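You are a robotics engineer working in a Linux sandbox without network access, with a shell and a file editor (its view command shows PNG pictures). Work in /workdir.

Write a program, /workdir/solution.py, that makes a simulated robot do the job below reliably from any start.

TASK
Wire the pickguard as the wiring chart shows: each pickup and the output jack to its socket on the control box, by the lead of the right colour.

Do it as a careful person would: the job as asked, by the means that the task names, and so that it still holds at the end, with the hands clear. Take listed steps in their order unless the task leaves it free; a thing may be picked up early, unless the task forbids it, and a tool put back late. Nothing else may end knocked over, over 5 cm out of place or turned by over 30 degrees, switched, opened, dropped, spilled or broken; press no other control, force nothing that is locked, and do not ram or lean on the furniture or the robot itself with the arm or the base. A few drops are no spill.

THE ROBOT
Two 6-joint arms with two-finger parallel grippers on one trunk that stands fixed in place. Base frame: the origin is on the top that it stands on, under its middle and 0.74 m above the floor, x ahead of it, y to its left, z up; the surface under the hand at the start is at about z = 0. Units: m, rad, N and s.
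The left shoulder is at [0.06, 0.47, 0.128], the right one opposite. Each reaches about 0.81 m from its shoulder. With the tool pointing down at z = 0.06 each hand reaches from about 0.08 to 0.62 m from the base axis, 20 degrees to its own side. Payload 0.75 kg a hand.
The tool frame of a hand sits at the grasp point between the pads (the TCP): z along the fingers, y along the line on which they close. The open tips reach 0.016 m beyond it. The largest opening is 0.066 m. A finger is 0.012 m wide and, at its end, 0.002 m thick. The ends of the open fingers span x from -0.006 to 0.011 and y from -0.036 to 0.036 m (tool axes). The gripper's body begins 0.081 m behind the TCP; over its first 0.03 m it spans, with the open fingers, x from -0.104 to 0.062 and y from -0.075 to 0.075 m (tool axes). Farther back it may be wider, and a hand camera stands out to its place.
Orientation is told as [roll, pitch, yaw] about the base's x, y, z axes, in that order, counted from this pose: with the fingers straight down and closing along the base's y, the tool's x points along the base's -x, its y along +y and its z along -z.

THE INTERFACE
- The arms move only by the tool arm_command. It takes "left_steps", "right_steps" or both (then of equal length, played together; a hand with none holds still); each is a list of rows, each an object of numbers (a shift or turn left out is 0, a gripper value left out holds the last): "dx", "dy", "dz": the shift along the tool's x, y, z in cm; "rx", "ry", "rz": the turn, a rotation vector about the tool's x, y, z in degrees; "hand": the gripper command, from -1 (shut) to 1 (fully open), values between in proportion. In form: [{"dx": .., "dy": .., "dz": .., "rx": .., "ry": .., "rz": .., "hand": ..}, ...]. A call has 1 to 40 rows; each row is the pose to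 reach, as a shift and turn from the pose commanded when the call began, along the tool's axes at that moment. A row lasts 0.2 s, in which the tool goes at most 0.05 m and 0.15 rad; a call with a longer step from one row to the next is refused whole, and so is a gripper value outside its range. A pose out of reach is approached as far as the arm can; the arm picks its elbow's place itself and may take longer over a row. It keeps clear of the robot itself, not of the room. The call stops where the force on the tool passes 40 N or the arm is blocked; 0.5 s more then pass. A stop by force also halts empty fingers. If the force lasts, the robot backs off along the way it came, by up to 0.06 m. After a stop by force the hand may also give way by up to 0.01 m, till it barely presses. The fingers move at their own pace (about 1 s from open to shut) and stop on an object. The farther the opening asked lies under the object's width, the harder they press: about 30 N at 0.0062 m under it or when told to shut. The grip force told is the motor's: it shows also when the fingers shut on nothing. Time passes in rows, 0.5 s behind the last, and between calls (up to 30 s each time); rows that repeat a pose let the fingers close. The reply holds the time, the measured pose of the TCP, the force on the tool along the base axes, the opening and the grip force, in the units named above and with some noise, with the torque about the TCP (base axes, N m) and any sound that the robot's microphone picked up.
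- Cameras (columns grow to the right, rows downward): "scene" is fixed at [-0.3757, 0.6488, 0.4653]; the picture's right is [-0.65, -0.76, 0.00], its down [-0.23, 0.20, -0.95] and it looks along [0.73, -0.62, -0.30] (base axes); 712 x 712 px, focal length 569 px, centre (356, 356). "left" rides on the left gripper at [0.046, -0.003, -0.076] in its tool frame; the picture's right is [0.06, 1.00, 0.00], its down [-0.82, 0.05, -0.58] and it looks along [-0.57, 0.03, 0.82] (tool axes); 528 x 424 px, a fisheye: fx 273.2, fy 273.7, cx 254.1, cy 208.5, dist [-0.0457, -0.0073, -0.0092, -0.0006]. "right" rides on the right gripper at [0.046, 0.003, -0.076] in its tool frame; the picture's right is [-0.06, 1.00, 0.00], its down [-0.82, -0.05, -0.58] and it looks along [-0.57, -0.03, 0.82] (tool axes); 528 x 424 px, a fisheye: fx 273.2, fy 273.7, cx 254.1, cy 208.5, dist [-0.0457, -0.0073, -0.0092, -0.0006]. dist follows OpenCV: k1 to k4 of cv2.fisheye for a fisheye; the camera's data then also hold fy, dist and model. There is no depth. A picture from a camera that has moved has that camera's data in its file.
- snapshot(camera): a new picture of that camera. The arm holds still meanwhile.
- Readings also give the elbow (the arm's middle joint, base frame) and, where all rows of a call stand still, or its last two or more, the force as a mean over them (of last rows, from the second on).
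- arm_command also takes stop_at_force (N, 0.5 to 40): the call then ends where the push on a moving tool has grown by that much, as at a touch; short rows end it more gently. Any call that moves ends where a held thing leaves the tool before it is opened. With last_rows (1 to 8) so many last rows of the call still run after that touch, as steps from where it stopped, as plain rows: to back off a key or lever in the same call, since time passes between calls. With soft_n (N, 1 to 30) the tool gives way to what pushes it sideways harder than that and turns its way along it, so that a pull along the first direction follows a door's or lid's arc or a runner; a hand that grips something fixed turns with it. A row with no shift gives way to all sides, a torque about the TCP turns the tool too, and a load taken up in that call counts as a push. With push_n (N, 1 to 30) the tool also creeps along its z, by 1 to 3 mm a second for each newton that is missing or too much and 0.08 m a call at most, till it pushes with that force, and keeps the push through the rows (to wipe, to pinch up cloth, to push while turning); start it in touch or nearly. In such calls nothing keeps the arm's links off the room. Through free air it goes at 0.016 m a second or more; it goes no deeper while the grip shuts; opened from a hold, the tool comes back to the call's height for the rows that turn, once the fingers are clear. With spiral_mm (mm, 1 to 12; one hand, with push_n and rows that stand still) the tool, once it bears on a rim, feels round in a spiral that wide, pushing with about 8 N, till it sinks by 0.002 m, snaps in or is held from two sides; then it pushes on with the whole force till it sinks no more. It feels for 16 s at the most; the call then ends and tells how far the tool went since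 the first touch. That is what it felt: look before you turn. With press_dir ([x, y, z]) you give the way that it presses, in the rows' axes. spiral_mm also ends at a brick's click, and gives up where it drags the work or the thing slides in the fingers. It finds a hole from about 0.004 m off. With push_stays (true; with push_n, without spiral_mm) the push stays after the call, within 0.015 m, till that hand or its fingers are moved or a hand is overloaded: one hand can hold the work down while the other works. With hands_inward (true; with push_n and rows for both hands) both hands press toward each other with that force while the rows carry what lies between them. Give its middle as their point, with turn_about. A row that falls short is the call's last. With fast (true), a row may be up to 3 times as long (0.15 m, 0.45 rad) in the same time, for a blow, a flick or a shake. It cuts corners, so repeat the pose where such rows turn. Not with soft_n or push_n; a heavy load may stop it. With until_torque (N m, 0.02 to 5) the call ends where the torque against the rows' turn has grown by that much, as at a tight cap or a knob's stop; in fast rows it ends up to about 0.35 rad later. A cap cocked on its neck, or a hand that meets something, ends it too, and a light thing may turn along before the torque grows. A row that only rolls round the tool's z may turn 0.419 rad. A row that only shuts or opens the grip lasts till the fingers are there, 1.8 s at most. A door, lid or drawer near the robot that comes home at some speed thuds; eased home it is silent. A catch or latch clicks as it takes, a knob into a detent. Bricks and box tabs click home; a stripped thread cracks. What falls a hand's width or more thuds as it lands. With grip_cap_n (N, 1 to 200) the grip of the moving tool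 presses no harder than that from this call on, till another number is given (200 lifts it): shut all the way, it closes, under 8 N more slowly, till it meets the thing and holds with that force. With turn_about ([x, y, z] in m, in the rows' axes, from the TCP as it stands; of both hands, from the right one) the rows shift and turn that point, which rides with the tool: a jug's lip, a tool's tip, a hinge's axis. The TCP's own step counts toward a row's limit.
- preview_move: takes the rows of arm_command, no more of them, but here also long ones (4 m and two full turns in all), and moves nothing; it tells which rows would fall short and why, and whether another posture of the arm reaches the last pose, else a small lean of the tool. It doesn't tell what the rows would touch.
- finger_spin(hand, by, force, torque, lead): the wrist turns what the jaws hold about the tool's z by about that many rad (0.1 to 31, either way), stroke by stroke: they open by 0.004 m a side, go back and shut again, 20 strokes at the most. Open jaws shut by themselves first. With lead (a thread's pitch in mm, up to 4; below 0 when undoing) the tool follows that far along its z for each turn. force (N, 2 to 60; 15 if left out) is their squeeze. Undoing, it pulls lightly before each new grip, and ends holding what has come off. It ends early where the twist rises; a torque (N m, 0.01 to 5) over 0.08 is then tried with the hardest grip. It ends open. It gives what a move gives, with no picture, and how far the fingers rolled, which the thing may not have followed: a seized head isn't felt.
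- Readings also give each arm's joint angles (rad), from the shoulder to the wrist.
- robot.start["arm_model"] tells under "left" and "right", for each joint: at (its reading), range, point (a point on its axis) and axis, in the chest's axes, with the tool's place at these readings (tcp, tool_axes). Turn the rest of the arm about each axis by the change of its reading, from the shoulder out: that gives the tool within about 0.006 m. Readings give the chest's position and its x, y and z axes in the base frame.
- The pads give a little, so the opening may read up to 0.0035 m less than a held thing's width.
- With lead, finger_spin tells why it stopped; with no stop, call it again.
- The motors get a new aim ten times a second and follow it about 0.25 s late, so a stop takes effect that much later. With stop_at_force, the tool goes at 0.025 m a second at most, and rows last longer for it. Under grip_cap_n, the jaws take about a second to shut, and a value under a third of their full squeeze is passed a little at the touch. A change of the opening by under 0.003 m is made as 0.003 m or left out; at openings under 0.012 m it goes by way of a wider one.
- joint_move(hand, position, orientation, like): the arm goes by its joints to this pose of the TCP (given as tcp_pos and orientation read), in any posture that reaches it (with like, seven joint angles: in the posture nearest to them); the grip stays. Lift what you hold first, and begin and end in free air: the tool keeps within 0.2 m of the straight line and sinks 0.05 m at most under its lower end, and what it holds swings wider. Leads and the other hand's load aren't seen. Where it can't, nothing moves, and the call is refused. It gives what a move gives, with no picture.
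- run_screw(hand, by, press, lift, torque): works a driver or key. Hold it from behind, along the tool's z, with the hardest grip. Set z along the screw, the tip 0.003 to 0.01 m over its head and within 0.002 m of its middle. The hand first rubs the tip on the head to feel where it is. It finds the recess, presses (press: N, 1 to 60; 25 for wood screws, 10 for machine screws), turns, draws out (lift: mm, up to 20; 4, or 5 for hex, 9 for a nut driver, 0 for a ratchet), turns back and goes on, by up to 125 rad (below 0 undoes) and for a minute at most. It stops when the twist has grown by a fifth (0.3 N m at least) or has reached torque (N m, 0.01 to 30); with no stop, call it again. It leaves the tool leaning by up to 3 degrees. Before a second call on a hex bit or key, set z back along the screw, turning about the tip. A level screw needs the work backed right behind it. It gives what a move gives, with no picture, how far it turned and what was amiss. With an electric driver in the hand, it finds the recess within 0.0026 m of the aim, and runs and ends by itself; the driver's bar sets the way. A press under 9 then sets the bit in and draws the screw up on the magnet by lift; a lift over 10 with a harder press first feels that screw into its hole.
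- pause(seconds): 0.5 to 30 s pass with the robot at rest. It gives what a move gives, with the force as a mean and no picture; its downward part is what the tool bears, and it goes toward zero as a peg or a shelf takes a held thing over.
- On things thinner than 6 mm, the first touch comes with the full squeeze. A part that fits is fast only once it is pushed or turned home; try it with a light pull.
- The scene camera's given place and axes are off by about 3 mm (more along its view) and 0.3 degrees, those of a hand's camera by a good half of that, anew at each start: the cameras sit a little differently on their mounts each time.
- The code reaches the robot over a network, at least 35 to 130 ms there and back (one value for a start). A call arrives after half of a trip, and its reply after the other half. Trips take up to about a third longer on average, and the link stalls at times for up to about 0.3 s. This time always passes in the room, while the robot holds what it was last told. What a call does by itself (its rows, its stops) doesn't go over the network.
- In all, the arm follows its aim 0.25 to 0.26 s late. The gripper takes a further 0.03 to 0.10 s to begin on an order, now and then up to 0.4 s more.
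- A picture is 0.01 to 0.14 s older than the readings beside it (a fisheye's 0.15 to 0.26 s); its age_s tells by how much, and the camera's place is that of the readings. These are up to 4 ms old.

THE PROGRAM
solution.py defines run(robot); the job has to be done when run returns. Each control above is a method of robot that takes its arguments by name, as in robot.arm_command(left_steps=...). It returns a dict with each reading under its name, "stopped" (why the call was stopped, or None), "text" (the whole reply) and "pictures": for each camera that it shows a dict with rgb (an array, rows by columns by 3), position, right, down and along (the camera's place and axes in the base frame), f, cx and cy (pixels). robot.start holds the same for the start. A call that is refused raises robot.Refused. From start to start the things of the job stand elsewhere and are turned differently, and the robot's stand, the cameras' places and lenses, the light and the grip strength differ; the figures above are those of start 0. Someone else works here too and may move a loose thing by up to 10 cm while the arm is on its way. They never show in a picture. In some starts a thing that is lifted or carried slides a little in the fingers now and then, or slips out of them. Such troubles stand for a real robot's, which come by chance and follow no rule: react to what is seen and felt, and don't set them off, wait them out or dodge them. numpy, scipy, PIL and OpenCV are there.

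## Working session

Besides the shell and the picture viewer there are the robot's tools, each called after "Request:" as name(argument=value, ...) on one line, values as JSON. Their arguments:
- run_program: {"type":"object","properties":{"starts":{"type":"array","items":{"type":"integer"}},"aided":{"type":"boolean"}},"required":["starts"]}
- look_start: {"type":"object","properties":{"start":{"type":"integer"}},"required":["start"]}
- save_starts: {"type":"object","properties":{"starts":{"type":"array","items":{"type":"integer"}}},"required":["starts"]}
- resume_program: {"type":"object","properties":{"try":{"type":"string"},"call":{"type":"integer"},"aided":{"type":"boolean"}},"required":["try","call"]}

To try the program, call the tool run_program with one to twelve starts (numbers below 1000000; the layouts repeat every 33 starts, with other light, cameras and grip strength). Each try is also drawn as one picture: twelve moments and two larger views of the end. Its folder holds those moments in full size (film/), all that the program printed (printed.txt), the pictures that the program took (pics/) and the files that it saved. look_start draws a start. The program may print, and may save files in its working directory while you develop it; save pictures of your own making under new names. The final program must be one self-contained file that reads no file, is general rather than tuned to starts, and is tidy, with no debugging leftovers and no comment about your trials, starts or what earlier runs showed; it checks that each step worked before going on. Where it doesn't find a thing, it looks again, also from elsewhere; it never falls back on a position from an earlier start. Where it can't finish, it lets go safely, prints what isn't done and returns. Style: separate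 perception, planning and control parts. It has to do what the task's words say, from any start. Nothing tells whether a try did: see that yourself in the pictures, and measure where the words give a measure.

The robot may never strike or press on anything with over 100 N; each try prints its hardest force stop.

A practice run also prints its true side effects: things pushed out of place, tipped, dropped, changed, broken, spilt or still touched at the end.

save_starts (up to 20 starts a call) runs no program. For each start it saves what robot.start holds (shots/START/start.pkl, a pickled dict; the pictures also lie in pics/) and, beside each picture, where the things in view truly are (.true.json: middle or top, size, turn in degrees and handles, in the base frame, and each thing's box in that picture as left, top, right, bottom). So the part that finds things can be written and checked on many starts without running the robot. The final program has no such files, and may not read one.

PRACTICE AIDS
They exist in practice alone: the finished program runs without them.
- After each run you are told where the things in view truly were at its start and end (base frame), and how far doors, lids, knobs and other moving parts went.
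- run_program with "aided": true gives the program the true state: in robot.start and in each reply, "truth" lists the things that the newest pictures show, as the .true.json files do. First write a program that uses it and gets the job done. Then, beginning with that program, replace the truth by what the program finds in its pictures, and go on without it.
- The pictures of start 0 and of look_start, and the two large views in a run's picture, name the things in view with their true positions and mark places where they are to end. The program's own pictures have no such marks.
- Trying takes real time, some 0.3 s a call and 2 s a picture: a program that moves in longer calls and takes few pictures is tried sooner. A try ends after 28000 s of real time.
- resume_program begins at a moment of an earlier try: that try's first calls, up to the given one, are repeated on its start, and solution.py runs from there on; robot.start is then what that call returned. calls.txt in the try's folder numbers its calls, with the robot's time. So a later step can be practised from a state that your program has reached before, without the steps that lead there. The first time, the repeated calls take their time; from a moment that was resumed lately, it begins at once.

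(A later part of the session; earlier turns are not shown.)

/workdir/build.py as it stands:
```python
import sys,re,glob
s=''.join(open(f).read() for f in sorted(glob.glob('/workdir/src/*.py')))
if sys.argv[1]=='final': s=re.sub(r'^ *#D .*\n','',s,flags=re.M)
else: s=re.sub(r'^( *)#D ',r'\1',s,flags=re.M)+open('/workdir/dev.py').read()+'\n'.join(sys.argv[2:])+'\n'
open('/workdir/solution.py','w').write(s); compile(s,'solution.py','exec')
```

View /workdir/v/m.png

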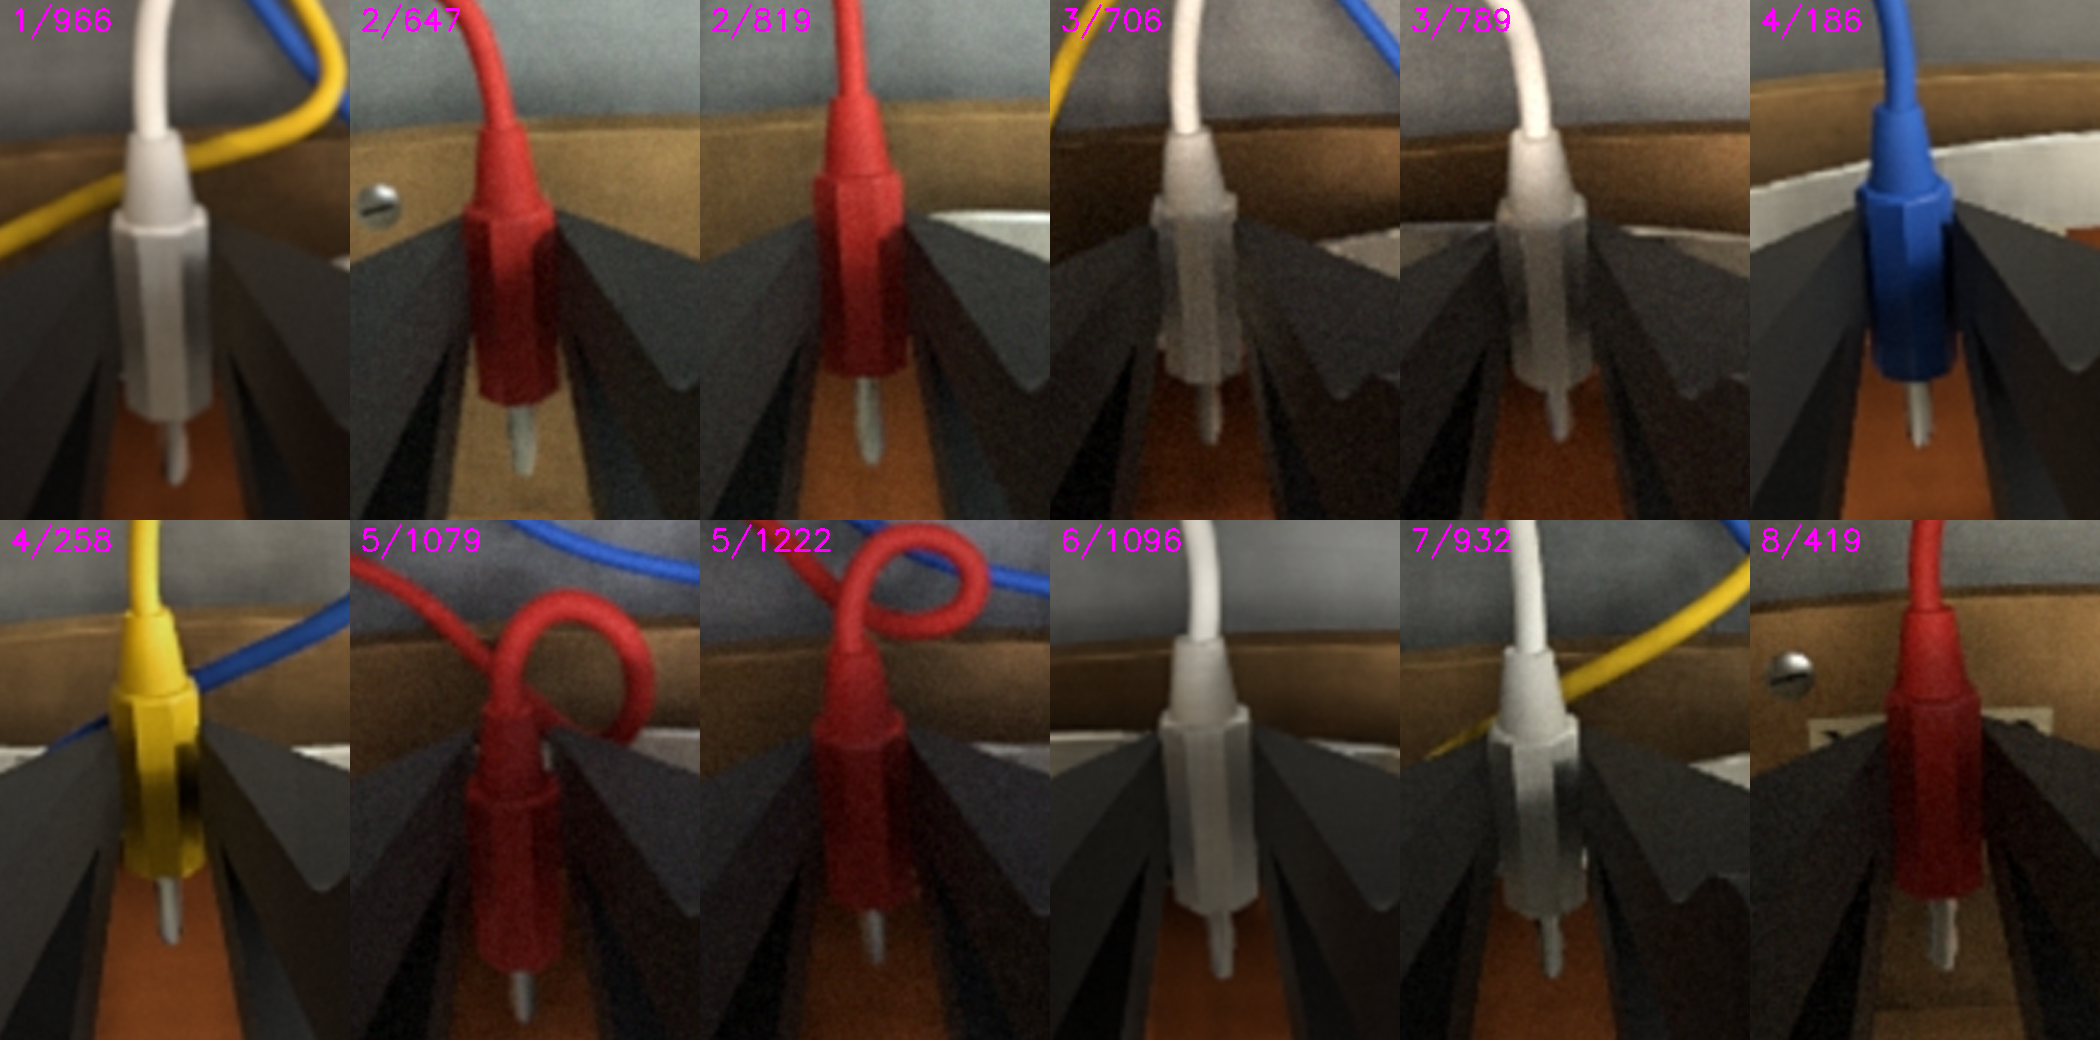

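```bash
cd /workdir && ls && wc -l src/*.py dev.py build.py && cat src/a_geom.py src/b_view.py
```

```text
ba.pkl
ba.py
ba2.pkl
ba2.py
build.py
chk.py
cont.py
dev.py
dv.py
exp1.py
exp2.py
exp3.py
exp4.py
exp5.py
explore_lib.py
fr.py
held.pkl
kfit.py
kin.py
kp.py
kp2.py
lay.py
lib.py
mk.py
mont.py
mos.py
pics
runs
shots
solution.py
src
start0
sv0.pkl
sv3.pkl
sv5.pkl
t1.py
t10.py
t11.py
t2.py
t3.py
t4.py
t5.py
t6.py
t7.py
t8.py
t9.py
tr.sh
v
x
   88 src/a_geom.py
  202 src/b_board.py
  222 src/b_plug.py
  131 src/b_view.py
  160 src/c_plan.py
  173 src/d_arm.py
  352 src/e_task.py
   30 dev.py
    5 build.py
 1363 total
import contextlib
import itertools

import numpy as np
import cv2
from scipy import ndimage
from scipy.interpolate import CubicSpline
from scipy.spatial.transform import Rotation

# ============================================================================
# Geometry
# ============================================================================

TOOL_DOWN = np.diag([-1.0, 1.0, -1.0])
UP = np.array([0.0, 0.0, 1.0])
MOVING_JOINTS = [0, 1, 3, 4, 5, 6]


def turn(rotvec):
    """Rotation matrix of a rotation vector."""
    return cv2.Rodrigues(np.asarray(rotvec, float))[0]


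def rotvec(matrix):
    return Rotation.from_matrix(matrix).as_rotvec()


def nearest_rotation(matrix):
    u, _, vt = np.linalg.svd(matrix)
    return u @ vt


def hand_axes(angles):
    """Axes of the hand frame for [roll, pitch, yaw]: with the fingers down, x is ahead, y left and z up."""
    return Rotation.from_euler("xyz", angles).as_matrix()


def tool_axes(angles):
    return hand_axes(angles) @ TOOL_DOWN


def wrap(angle):
    return (angle + np.pi) % (2 * np.pi) - np.pi


def heading(yaw):
    return np.array([np.cos(yaw), np.sin(yaw), 0.0])


def unit(vector):
    return vector / (np.linalg.norm(vector, axis=-1, keepdims=True) + 1e-12)


class Chain:
    """Kinematics of one arm."""

    def __init__(self, start, side):
        model = start["arm_model"][side]
        chest = np.array(start["chest position"])
        self.rest = np.array(model["at"])[MOVING_JOINTS]
        self.limits = np.array(model["range"])[MOVING_JOINTS]
        self.points = np.array(model["point"])[MOVING_JOINTS] + chest
        self.axes = unit(np.array(model["axis"])[MOVING_JOINTS])
        self.tcp = np.array(model["tcp"]) + chest
        self.tool = nearest_rotation(np.array(model["tool_axes"]).T)

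    def forward(self, q):
        """Tool position, tool axes and Jacobian at the joint angles q."""
        rot, shift = np.eye(3), np.zeros(3)
        axes, points = np.empty((6, 3)), np.empty((6, 3))
        for i in range(6):
            axes[i], points[i] = rot @ self.axes[i], rot @ self.points[i] + shift
            rot = rot @ turn(self.axes[i] * (q[i] - self.rest[i]))
            shift = points[i] - rot @ self.points[i]
        position = rot @ self.tcp + shift
        return position, rot @ self.tool, np.vstack([np.cross(axes, position - points).T, axes.T])

    def inverse(self, position, axes, seed):
        """Joint angles near seed that give the pose, or None."""
        q = np.array(seed, float)
        for _ in range(40):
            here, rot, jac = self.forward(q)
            error = np.r_[position - here, rotvec(axes @ rot.T)]
            if np.abs(error).max() < 1e-5:
                return q
            step = np.linalg.solve(jac.T @ jac + 1e-6 * np.eye(6), jac.T @ error)
            q += step * min(1.0, 0.3 / np.abs(step).max())
        return None


# ============================================================================
# Perception: cameras
# ============================================================================

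# A finger's outline as its camera sees it: tool x, distance out from the pad, tool z.
FINGER_OUTLINE = np.array([
    (0.008, 0.0, 0.016), (-0.001, 0.0, 0.016), (-0.0135, 0.0, -0.058), (-0.03, 0.0, -0.09), (0.0, 0.09, -0.09),
    (0.014, 0.09, -0.025), (0.014, 0.028, -0.025), (0.014, 0.0124, -0.029), (0.008, 0.002, 0.016)])
FIELD_RADIUS = 270      # px
LOWEST_ROW = 385


class Hand:
    """Where one hand and its camera truly are, given the joint readings."""

    def __init__(self, start, side):
        self.side = side
        self.chain = Chain(start, side)
        picture = start["pictures"][side]
        self.focal = np.array([picture["f"], picture["fy"]])
        self.centre = np.array([picture["cx"], picture["cy"]])
        self.distortion = np.array(picture["dist"])
        axes = tool_axes(start[side + "_orientation"])
        self.mount = axes.T @ (np.array(picture["position"]) - start[side + "_tcp_pos"])
        self.mount_axes = axes.T @ self.given_axes(picture)
        # Joint offsets, shift and turn of the camera on its mount, and the px by which white things grow.
        self.errors = np.zeros(13)

    @staticmethod
    def given_axes(picture):
        return nearest_rotation(np.array([picture["right"], picture["down"], picture["along"]]).T)

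    @property
    def offset(self):
        return self.errors[:6]

    def joints_at(self, picture, seed):
        """The joint readings that belong to a picture."""
        axes = self.given_axes(picture) @ self.mount_axes.T
        q = self.chain.inverse(np.array(picture["position"]) - axes @ self.mount, axes, seed)
        return seed if q is None else q

    def camera_on_tool(self):
        return Camera(self, self.mount + self.errors[6:9], turn(self.errors[9:12]) @ self.mount_axes)

    def camera(self, q):
        position, axes, _ = self.chain.forward(q + self.offset)
        return self.camera_on_tool().carried(position, axes)


class Camera:
    """A hand's fisheye camera at a place."""

    def __init__(self, hand, position, axes):
        self.hand, self.position, self.axes = hand, position, axes

    def carried(self, position, axes):
        return Camera(self.hand, position + axes @ self.position, axes @ self.axes)

    def bend(self, angle):
        return 1 + np.polyval(np.r_[self.hand.distortion[::-1], 0], np.minimum(angle, 1.3) ** 2)

    def project(self, points):
        local = (points - self.position) @ self.axes
        radius = np.hypot(local[..., 0], local[..., 1]) + 1e-12
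        angle = np.arctan2(radius, local[..., 2])
        return local[..., :2] * (angle * self.bend(angle) / radius)[..., None] * self.hand.focal + self.hand.centre

    def rays(self, pixels):
        flat = (np.asarray(pixels, float) - self.hand.centre) / self.hand.focal
        radius = np.linalg.norm(flat, axis=-1) + 1e-12
        angle = radius
        for _ in range(10):
            angle = radius / self.bend(angle)
        return np.concatenate([flat * (np.sin(angle) / radius)[..., None], np.cos(angle)[..., None]], -1) @ self.axes.T


class View:
    """A hand camera's picture with the joint readings at which it was taken."""

    def __init__(self, hand, picture, seed, opening):
        self.hand = hand
        self.q = hand.joints_at(picture, seed)
        self.rgb = np.asarray(picture["rgb"], np.float32)
        self.free = self.unhidden(opening)

    @property
    def camera(self):
        return self.hand.camera(self.q)

    def unhidden(self, opening):
        """Mask of the pixels that show the room, not the fingers."""
        mask = np.zeros(self.rgb.shape[:2], np.uint8)
        cv2.circle(mask, tuple(int(c) for c in self.hand.centre), FIELD_RADIUS, 1, -1)
        mask[LOWEST_ROW:] = 0
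        for side in (-1, 1):
            outline = subdivided(np.vstack([FINGER_OUTLINE, FINGER_OUTLINE[:1]]), 0.004)
            outline[:, 1] = side * (outline[:, 1] + opening / 2)
            cv2.fillPoly(mask, [self.hand.camera_on_tool().project(outline).round().astype(np.int32)], 0)
        return cv2.erode(mask, np.ones((9, 9), np.uint8), borderValue=0).astype(np.float32)

    def shows(self, pixels):
        return sample(self.free, pixels) > 0.99

    def seen_from_above(self, points):
        """The colours at points of a level grid, and where they are known."""
        pixels = self.camera.project(points)
        return sample(self.rgb, pixels), self.shows(pixels)


def sample(image, pixels):
    """Values of an image at an array of (column, row) places; zero outside it."""
    flat = np.asarray(pixels, np.float32).reshape(-1, 2)
    padded = np.pad(flat, ((0, -len(flat) % 256), (0, 0))).reshape(-1, 256, 2)
    values = cv2.remap(image, padded, None, cv2.INTER_LINEAR)
    return values.reshape((-1,) + image.shape[2:])[:len(flat)].reshape(np.shape(pixels)[:-1] + image.shape[2:])


def level_grid(low, high, z, pitch):
    """Points of a level grid; rows run along x, columns along y."""
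    x, y = np.meshgrid(np.arange(low[0], high[0], pitch), np.arange(low[1], high[1], pitch), indexing="ij")
    return np.stack([x, y, np.full_like(x, z)], -1)


def subdivided(points, pitch):
    """Points along a polyline, about pitch apart."""
    length = np.r_[0, np.cumsum(np.linalg.norm(np.diff(points, axis=0), axis=1))]
    stations = np.linspace(0, length[-1], int(length[-1] / pitch) + 2)
    return np.stack([np.interp(stations, length, column) for column in points.T], -1)
```

```bash
cd /workdir && cat src/b_board.py
```

```text
# ============================================================================
# Perception: the pickguard, and the hands' errors against it
# ============================================================================

# Board frame: origin on the table under the face of socket N, x into the sockets, y to the left.
GUARD_TOP = 0.026
SOCKET_HEIGHT = 0.0385
RING_RADIUS = 0.008
SOCKETS = {"NECK": 0.1664, "MIDDLE": 0.1132, "BRIDGE": 0.060,
           "N": 0.0, "M": -0.034, "B": -0.068, "OUT": -0.102, "JACK": -0.1933}
BAND_WIDTH = 0.013
# The inner edge of the pickguard's white border in mm, in pieces that have the border on their right.
BAND_PIECES = [
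    [(-51.1, 186.0), (-54.9, 140.6), (-55.9, 110.4), (-55.5, 85.3), (-52.7, 55.3), (-49.3, 32.6), (-46.3, 10.0),
     (-45.1, -12.5), (-46.1, -35.1), (-48.2, -57.8), (-49.7, -77.8), (-49.7, -97.9), (-46.5, -115.5),
     (-38.7, -130.5), (-27.4, -139.6), (-12.6, -144.6), (5.0, -146.3), (20.0, -145.2), (35.7, -141.5),
     (50.1, -134.9), (59.4, -127.6)],
    [(-4.0, 203.3), (-22.6, 203.5), (-44.0, 203.0)],
    [(62.0, 183.5), (18.0, 183.5)],
    [(69.1, 32.4), (74.1, 45.0), (84.9, 77.6), (87.5, 90.3), (91.8, 130.5), (92.7, 148.1), (93.6, 186.0)]]
LABELLED = (0.032, 0.189)       # span of y in which labels lie over the border's inner edge
# What stands on the pickguard and beside it: x, y and z from and to.
BLOCKS = np.array([
    [(0.0, 0.089), (0.153, 0.179), (0.026, 0.051)], [(0.0, 0.089), (0.100, 0.126), (0.026, 0.051)],
    [(0.0, 0.089), (0.047, 0.073), (0.026, 0.051)], [(0.0, 0.073), (-0.120, 0.019), (0.026, 0.051)],
    [(0.028, 0.068), (-0.115, 0.014), (0.051, 0.064)], [(-0.004, 0.05), (-0.209, -0.178), (0.010, 0.051)]])


class Board:
    """Where the board with the pickguard lies."""

    def __init__(self, pose):
        self.pose = np.array(pose, float)

    @property
    def axes(self):
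        return turn(UP * self.pose[2])

    def to_base(self, points):
        return np.asarray(points) @ self.axes.T + np.r_[self.pose[:2], 0]

    def to_local(self, points):
        return (points - np.r_[self.pose[:2], 0]) @ self.axes

    def socket(self, name):
        return self.to_base([0.0, SOCKETS[name], SOCKET_HEIGHT])


def band_stations():
    """Points on the border's inner edge, and the directions from them into the border."""
    points, normals = [], []
    for piece in BAND_PIECES:
        piece = np.c_[np.array(piece) / 1000, np.full(len(piece), GUARD_TOP)]
        length = np.r_[0, np.cumsum(np.linalg.norm(np.diff(piece, axis=0), axis=1))]
        curve, stations = CubicSpline(length, piece), np.arange(0, length[-1], 0.004)
        points.append(curve(stations))
        normals.append(np.cross(unit(curve(stations, 1)), UP))
    return np.vstack(points), np.vstack(normals)


def white_edges():
    """Points where the board turns white, each with the direction into the white and that along the edge."""
    inner, into = band_stations()
    along = np.cross(UP, into)
    plain = (inner[:, 0] > -0.046) | (inner[:, 1] < LABELLED[0]) | (inner[:, 1] > LABELLED[1])
    edges = [(inner[plain], into[plain], along[plain]), (inner + BAND_WIDTH * into - 0.0007 * UP, -into, along)]
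    angle = np.arange(16) * np.pi / 8
    radial = np.c_[0 * angle, np.cos(angle), np.sin(angle)]
    for y in SOCKETS.values():
        edges.append(([-0.0002, y, SOCKET_HEIGHT] + RING_RADIUS * radial, -radial, np.cross([1, 0, 0], radial)))
    return [np.vstack(column) for column in zip(*edges)]


BAND_INNER, BAND_INTO = band_stations()
EDGE_POINTS, EDGE_INTO, EDGE_ALONG = white_edges()
ON_RING = EDGE_POINTS[:, 2] > GUARD_TOP + 0.001


def hidden_by_blocks(eye, points):
    """Which points the blocks hide from the eye, both in the board frame."""
    span = (points - eye)[:, None, :, None]
    crossing = np.sort((BLOCKS - eye[:, None]) / np.where(np.abs(span) < 1e-9, 1e-9, span), axis=-1)
    enter, leave = crossing[..., 0].max(-1), crossing[..., 1].min(-1)
    return ((enter < leave) & (enter > 0) & (enter < 1)).any(1)


def match_band(view, board, reach):
    """The board's pose, within reach of the given one, at which the white border fits the view best."""
    pitch, best = 0.002, (-np.inf, board.pose)
    middle = BAND_INNER + BAND_INTO * BAND_WIDTH / 2
    shifts = np.arange(-reach, reach + 1e-6, pitch)
    low, high = middle.min(0) - reach - 0.06, middle.max(0) + reach + 0.06
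    colours, known = view.seen_from_above(board.to_base(level_grid(low, high, GUARD_TOP, pitch)))
    white = np.log(colours.min(-1) + 20)
    ridge = np.minimum(white - cv2.morphologyEx(white, cv2.MORPH_OPEN, np.ones((13, 13))), 0.7)
    ridge = cv2.GaussianBlur((ridge - 0.15) * known, (0, 0), 1.0).astype(np.float32)
    for yaw in np.radians(np.arange(-9, 9.1, 1.5)):
        places = (middle @ turn(UP * yaw).T)[::2, :2]
        grid = places + np.stack(np.meshgrid(shifts, shifts, indexing="ij"), -1)[:, :, None]
        score = sample(ridge, ((grid - low[:2]) / pitch)[..., ::-1]).mean(-1)
        i, j = np.unravel_index(score.argmax(), score.shape)
        if score[i, j] > best[0]:
            best = score[i, j], np.r_[board.to_base([shifts[i], shifts[j], 0])[:2], board.pose[2] + yaw]
    return Board(best[1])


def measure_edges(view, camera, board, reach, among=True):
    """The white edges found within reach px of where they are expected: indices, picture normals, places along these."""
    eye, points = board.to_local(camera.position), board.to_base(EDGE_POINTS)
    pixels = camera.project(points)
    tangent = unit(camera.project(board.to_base(EDGE_POINTS + 1e-4 * EDGE_ALONG)) - pixels)
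    normal = tangent[:, ::-1] * [1, -1]
    scale = ((camera.project(board.to_base(EDGE_POINTS + 1e-3 * EDGE_INTO)) - pixels) * normal).sum(1)
    normal *= np.sign(scale)[:, None]
    facing = np.where(ON_RING, unit(eye - EDGE_POINTS)[:, 0] < -0.3, True)
    usable = (among & facing & (np.abs(scale) > np.where(ON_RING, 0.6, 0.3)) & view.shows(pixels)
              & ~hidden_by_blocks(eye, EDGE_POINTS) & (~ON_RING | (reach <= 4)))
    steps = np.arange(-reach - 3, reach + 3.01, 0.25)
    lines = pixels[:, None] + steps[:, None] * normal[:, None]
    profile = sum(sample(view.rgb[..., 2], lines + k * tangent[:, None]) for k in (-0.7, 0, 0.7)) / 3
    rise = ndimage.gaussian_filter1d(profile, 3.2, order=1, axis=1) * 4
    rise *= view.shows(lines)
    peak = (rise * (np.abs(steps) <= reach) * (1 - 0.4 * (steps / reach) ** 2)).argmax(1).clip(1, len(steps) - 2)
    before, top, after = (rise[np.arange(len(peak)), peak + k] for k in (-1, 0, 1))
    found = usable & (top > 9) & (np.abs(before - after) < 2 * (2 * top - before - after))
    shift = steps[peak] + 0.125 * (after - before) / np.maximum(2 * top - before - after, 1e-6)
    return np.flatnonzero(found), normal[found], ((pixels * normal).sum(1) + shift)[found]


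def edge_misfit(camera, board, edges):
    index, normal, place = edges
    return (camera.project(board.to_base(EDGE_POINTS[index])) * normal).sum(1) - place - camera.hand.errors[12]


def fit(misfit, start, mean, spread, scale, rounds=4):
    """Robust least squares with a Gaussian prior; misfits well beyond scale count for little."""
    x = np.array(start, float)
    for _ in range(rounds):
        values = misfit(x)
        jac = np.stack([(misfit(x + 1e-3 * row) - values) / 1e-3 for row in np.diag(spread)], 1)
        weight = 1 / (scale ** 2 * (1 + (values / scale) ** 2) ** 2)
        x += spread * np.linalg.solve(jac.T @ (jac * weight[:, None]) + np.eye(len(x)),
                                      -jac.T @ (weight * values) - (x - mean) / spread)
    return x


def register(view, board, reach):
    """The board's edges in one view, found without trusting the camera's place; None if they don't fit."""
    board, given = match_band(view, board, reach), view.camera
    pivot = board.to_base([0, 0, GUARD_TOP])

    def moved(x):
        return Camera(view.hand, pivot + x[:3] + turn(x[3:]) @ (given.position - pivot), turn(x[3:]) @ given.axes)

    x, spread = np.zeros(6), np.array([0.01, 0.01, 0.01, 0.04, 0.04, 0.02])
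    for search in (14, 12, 9, 7, 5, 4, 3, 2):
        edges = measure_edges(view, moved(x), board, search)
        if len(edges[0]) < 40:
            return None
        x = fit(lambda x: edge_misfit(moved(x), board, edges), x, 0, spread, search * 0.6, 3)
    return edges if np.sum(np.abs(edge_misfit(moved(x), board, edges)) < 0.7) >= 70 else None


class Survey:
    """The board's pose and the hands' errors, fitted to all views of the board together."""

    ERROR_SPREAD = np.r_[np.full(6, 0.03), np.full(3, 0.002), np.full(3, 0.004), 0.3]

    def __init__(self, hands, guess):
        self.hands, self.board, self.views = hands, Board(guess), []

    def add(self, view):
        edges = register(view, self.board, 0.04 if self.views else 0.1)
        if edges is None:
            return False
        if not self.views:
            self.board.pose = match_band(view, self.board, 0.1).pose
        self.views.append((view, edges))
        for scale in (30, 8, 2):
            self.solve(scale, 2)
        return True

    def misfit(self, x):
        self.board.pose = x[:3]
        for hand, errors in zip(self.hands, x[3:].reshape(-1, 13)):
            hand.errors = errors
        return np.concatenate([edge_misfit(view.camera, self.board, edges) for view, edges in self.views])

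    def solve(self, scale, rounds):
        start = np.concatenate([self.board.pose] + [hand.errors for hand in self.hands])
        spread = np.concatenate([np.full(3, 0.1)] + [self.ERROR_SPREAD] * len(self.hands))
        mean = np.r_[self.board.pose, 0 * start[3:]]
        return self.misfit(fit(self.misfit, start, mean, spread, scale, rounds))

    def refine(self):
        """Measure all edges again where they are now expected; gives each view's count of edges that fit."""
        for reach, scale in ((4, 2), (2, 1)):
            self.views = [(view, measure_edges(view, view.camera, self.board, reach)) for view, _ in self.views]
            self.solve(scale, 3)
        return [np.sum(np.abs(edge_misfit(view.camera, self.board, edges)) < 0.7) for view, edges in self.views]
```

```bash
cd /workdir && cat src/b_plug.py
```

```text
# ============================================================================
# Perception: plugs and leads
# ============================================================================

COLOURS = ("white", "yellow", "blue", "red")
PLUG_RADIUS = 0.005
BODY_HALF = 0.012       # a plug's place is the middle of its body
BOOT_END = -0.022
PIN_TIP = 0.0255
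BOARD_TOP = 0.010
BOARD_LOW, BOARD_HIGH = np.array([-0.074, -0.224]), np.array([0.117, 0.232])
GUARD_OUTLINE = np.vstack([(BAND_INNER + BAND_WIDTH * BAND_INTO)[BAND_INNER[:, 1] < 0.1861][:105, :2],
                           [(0.075, -0.11), (0.075, 0.0), (0.105, 0.14), (0.105, 0.21), (-0.06, 0.216)]])


class Plug:
    """A plug's place and the direction of its pin."""

    def __init__(self, centre, yaw, pitch, score=0.0):
        self.centre, self.yaw, self.pitch, self.score = np.array(centre, float), yaw, pitch, score

    @property
    def axis(self):
        return axis_of(self.yaw, self.pitch)

    def at(self, along):
        return self.centre + np.multiply.outer(along, self.axis)


def axis_of(yaw, pitch):
    """Direction for a yaw and a pitch; a positive pitch points down."""
    return np.stack([np.cos(yaw) * np.cos(pitch), np.sin(yaw) * np.cos(pitch), -np.sin(pitch) + 0 * yaw], -1)


def ground_height(board, points):
    """Height of what lies under the points: table, board, pickguard or block."""
    local = board.to_local(np.reshape(points, (-1, 3)))
    height = BOARD_TOP * np.all((local[:, :2] > BOARD_LOW) & (local[:, :2] < BOARD_HIGH), axis=1)
    outline = GUARD_OUTLINE.astype(np.float32)
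    for i in np.flatnonzero(height):
        if cv2.pointPolygonTest(outline, (float(local[i, 0]), float(local[i, 1])), False) >= 0:
            height[i] = GUARD_TOP
    over = np.all((local[:, None, :2] > BLOCKS[:, :2, 0]) & (local[:, None, :2] < BLOCKS[:, :2, 1]), axis=2)
    return np.maximum(height, (over * BLOCKS[:, 2, 1]).max(1)).reshape(np.shape(points)[:-1])


def ramp(values, low, high):
    return np.clip((values - low) / (high - low), 0, 1)


def colour_maps(view):
    """For each lead's colour, how much each pixel looks like it, from 0 to 1."""
    logs = np.log(cv2.GaussianBlur(view.rgb, (0, 0), 0.6) + 8)
    warm, pale = logs[..., 0] - logs[..., 1], logs[..., 1] - logs[..., 2]
    grey = (np.abs(warm) < 0.15) & (np.abs(pale) < 0.2) & (logs[..., 1] > 4.2) & (view.free > 0)
    if grey.sum() > 500:
        warm, pale = warm - np.median(warm[grey]), pale - np.median(pale[grey])
    dimmest = view.rgb.min(-1)
    usual = cv2.medianBlur(dimmest.astype(np.uint8), 61).astype(np.float32)
    lit = ramp(view.rgb.max(-1), 20, 40)
    return {"blue": lit * ramp(-warm - pale, 0.2, 0.6),
            "red": lit * ramp(warm - pale, 0.15, 0.55) * ramp(warm, 0.2, 0.5),
            "yellow": lit * ramp(pale - 2 * warm, 0.12, 0.34) * ramp(warm, -0.25, -0.1) * ramp(pale, 0.15, 0.3),
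            "white": (ramp(np.log((dimmest + 8) / (usual + 8)), 0.05, 0.19)
                      * ramp(-np.hypot(warm, pale), -0.22, -0.12) * ramp(dimmest, 70, 100))}


def board_whites(view, board):
    """Mask of the board's own white parts: border, labels and sockets."""
    mask, camera = np.zeros(view.free.shape, np.uint8), view.camera
    inner, into = BAND_INNER, BAND_INTO
    for a, b in zip(inner - 0.002 * into, inner + (BAND_WIDTH + 0.002) * into):
        ends = camera.project(board.to_base([a, b]))
        thickness = 1 + int(0.003 * view.hand.focal[0] / np.linalg.norm(board.to_base(a) - camera.position))
        cv2.line(mask, *ends.round().astype(int).tolist(), 1, thickness)
    for low, high, z in (((-0.058, 0.037), (-0.042, 0.218), GUARD_TOP), ((-0.062, -0.212), (-0.040, -0.172), BOARD_TOP),
                         ((-0.004, -0.125), (0.11, 0.222), GUARD_TOP), ((0.0, -0.21), (0.07, 0.18), 0.05)):
        corners = np.array([(*low, z), (low[0], high[1], z), (*high, z), (high[0], low[1], z), (*low, z)])
        cv2.fillPoly(mask, [camera.project(board.to_base(subdivided(corners, 0.01))).round().astype(np.int32)], 1)
    return mask > 0


class Sighting:
    """What one view shows of the loose plugs of one colour."""

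    def __init__(self, view, colour, board=None, seated=()):
        self.view, self.camera, self.maps = view, view.camera, colour_maps(view)
        known = view.free > 0
        if board is not None:
            whites = board_whites(view, board)
            self.maps["white"] *= ~whites
            known &= ~whites | (colour != "white")
        covered = np.zeros(known.shape, np.uint8)
        for plug in seated:
            thickness = int(0.013 * view.hand.focal[0] / np.linalg.norm(plug.centre - self.camera.position)) + 2
            cv2.line(covered, *self.camera.project(plug.at(np.array([-0.018, 0.012]))).round().astype(int).tolist(),
                     1, thickness)
        self.known = (known & (covered == 0)).astype(np.float32)
        self.signal = ((self.maps[colour] - 0.5) * self.known).astype(np.float32)

    def scores(self, centres, axes, margin):
        """How well the outlines of plugs at these places fit: 1 at best, 0 where nothing is seen."""
        along, across, towards, weight = outline_probes(margin).T
        sight = unit(centres - self.camera.position)
        side = unit(np.cross(axes, sight))
        rim = np.cross(side, axes) * -np.sign((axes * sight).sum(-1, keepdims=True))
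        points = (centres[:, None] + along[:, None] * axes[:, None] + across[:, None] * side[:, None]
                  + towards[:, None] * rim[:, None])
        return sample(self.signal, self.camera.project(points)) @ weight * 2 / np.abs(weight).sum()

    def clutter(self, points):
        """The share of the points at which some lead shows."""
        return sample(np.max(list(self.maps.values()), 0).astype(np.float32), self.camera.project(points)).mean()


def outline_probes(margin):
    """Points just inside (weight above 0) and just outside a plug's outline: along, across, towards the eye, weight."""
    probes = []
    sides = [(s, 0.0051, 1) for s in np.linspace(-0.009, 0.009, 7)]
    sides += [(-0.0145, 0.0037, 1.5), (-0.017, 0.0033, 1.5), (-0.0195, 0.0028, 1.5)]
    for along, radius, weight in sides:
        for side in (-1, 1):
            probes += [(along, side * (radius - margin), 0, weight), (along, side * (radius + margin), 0, -weight)]
    for angle in np.radians([40, 55, 125, 140]):
        for sign in (-1, 1):
            probes.append((BODY_HALF - 1.2 * sign * margin, 0.0049 * np.cos(angle), 0.0049 * np.sin(angle), 2 * sign))
    probes += [(-0.024, 0, 0, 1.5), (-0.027, 0, 0, 1.5), (0.021, 0, 0, -1.5), (0.031, 0, 0, -1.5)]
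    return np.array(probes)


def best_of(score, start, spread, rounds=10, count=250):
    """The parameters near start with the highest score, by ever narrower random search."""
    chance = np.random.default_rng(0)
    mean, shape = np.array(start, float), np.diag(np.square(spread))
    for _ in range(rounds):
        tries = chance.multivariate_normal(mean, shape, count, method="eigh")
        elite = tries[np.argsort(-score(tries))[:count // 8]]
        mean, shape = elite.mean(0), 0.75 * np.cov(elite.T) + 0.25 * shape
    return mean, score(mean[None])[0]


def find_plugs(sighting, board):
    """The plugs that one view shows, taken to lie level on what is under them; the clearest first."""
    camera = sighting.camera
    thickness = cv2.distanceTransform((sighting.signal > 0).astype(np.uint8), cv2.DIST_L2, 5)
    rows, columns = np.nonzero((thickness >= 1.9) & (thickness == cv2.dilate(thickness, np.ones((9, 9)))))
    yaws, found, tried = np.radians(np.arange(0, 360, 12)), [], []
    for i in np.argsort(-thickness[rows, columns])[:120]:
        ray = camera.rays([columns[i], rows[i]])
        if ray[2] > -0.35:
            continue
        for level in (GUARD_TOP, BOARD_TOP, 0.0):
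            seed = camera.position + ray * (level + PLUG_RADIUS - camera.position[2]) / ray[2]
            if ground_height(board, seed) >= level:
                break
        size = thickness[rows[i], columns[i]] * np.linalg.norm(seed - camera.position) / camera.hand.focal[0]
        behind = board.to_local(seed)[0] > 0.1 and BOARD_LOW[1] < board.to_local(seed)[1] < BOARD_HIGH[1]
        if behind or not 0.0028 < size < 0.009 or any(np.linalg.norm(seed - other) < 0.006 for other in tried):
            continue
        tried.append(seed)
        axes = np.repeat(axis_of(yaws, 0.0), 7, 0)
        centres = seed + axes * np.tile(np.linspace(-0.009, 0.009, 7), len(yaws))[:, None]
        scores = sighting.scores(centres, axes, 0.0018)
        if scores.max() > 0.4:
            best = scores.argmax()
            x, score = best_of(lambda x: sighting.scores(np.c_[x[:, :2], np.full(len(x), seed[2])],
                                                         axis_of(x[:, 2], 0.0), 0.0013),
                               np.r_[centres[best, :2], yaws[best // 7]], [0.002, 0.002, 0.1], 5, 80)
            found.append(Plug(np.r_[x[:2], seed[2]], x[2], 0.0, score))
    return distinct([plug for plug in found if plug.score > 0.5])


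def distinct(plugs):
    """The plugs without repeats, the clearest first."""
    kept = []
    for plug in sorted(plugs, key=lambda plug: -plug.score):
        if all(np.linalg.norm((plug.centre - other.centre)[:2]) > 0.012 for other in kept):
            kept.append(plug)
    return kept


def fit_plug(sightings, guess):
    """The plug near guess that fits several views; its score is that of the worst of them."""
    def scores(x, margin):
        return np.array([sighting.scores(x[:, :3], axis_of(x[:, 3], x[:, 4]), margin) for sighting in sightings])

    x = np.r_[guess.centre, guess.yaw, guess.pitch]
    free = np.array([1, 1, len(sightings) > 1, 1, len(sightings) > 1])
    for margin, spread in ((0.0018, [0.003, 0.003, 0.004, 0.1, 0.15]), (0.0007, [0.001, 0.001, 0.0015, 0.03, 0.06])):
        x, _ = best_of(lambda x: scores(x, margin).mean(0), x, free * spread)
    #D if 'SPY' in globals(): note('  views', scores(x[None], 0.0013).ravel())
    return Plug(x[:3], x[3], x[4], (scores(x[None], 0.0013).min() + scores(x[None], 0.0013).mean()) / 2)


def settled(plug, board):
    """The plug laid exactly level on what is under it, if that is how it seems to lie; else the plug as it is."""
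    ground = ground_height(board, plug.at(np.array([-BODY_HALF, BODY_HALF])))
    if ground[0] != ground[1] or abs(plug.pitch) > 0.11 or abs(plug.centre[2] - PLUG_RADIUS - ground[0] - 0.0007) > 0.0035:
        return plug
    return Plug(np.r_[plug.centre[:2], ground[0] + PLUG_RADIUS], plug.yaw, 0.0, plug.score)


def plug_in_socket(board, socket, gap=0.0):
    """A plug in a socket, gap short of home."""
    return Plug(board.socket(socket) - (BODY_HALF + gap) * board.axes[:, 0], board.pose[2], 0.0)


def measure_gap(view, colour, board, socket):
    """How far the plug in a socket is from home; None if no plug of the colour is in it."""
    sighting, home = Sighting(view, colour), plug_in_socket(board, socket)

    def scores(x, margin):
        centres = home.centre + np.c_[-x[:, 0], x[:, 1], 0 * x[:, 0]] @ board.axes.T
        return sighting.scores(centres, axis_of(home.yaw + x[:, 2], 0.0), margin)

    gaps = np.arange(-0.002, 0.012, 0.0005)
    start = gaps[scores(np.c_[gaps, 0 * gaps, 0 * gaps], 0.0013).argmax()]
    x, _ = best_of(lambda x: scores(x, 0.0008), [start, 0, 0], [0.001, 0.0006, 0.02], 6, 120)
    #D note('gap', socket, x * 1000, scores(x[None], 0.0013))
    return x[0] if scores(x[None], 0.0013)[0] > 0.55 and abs(x[1]) < 0.003 else None
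```

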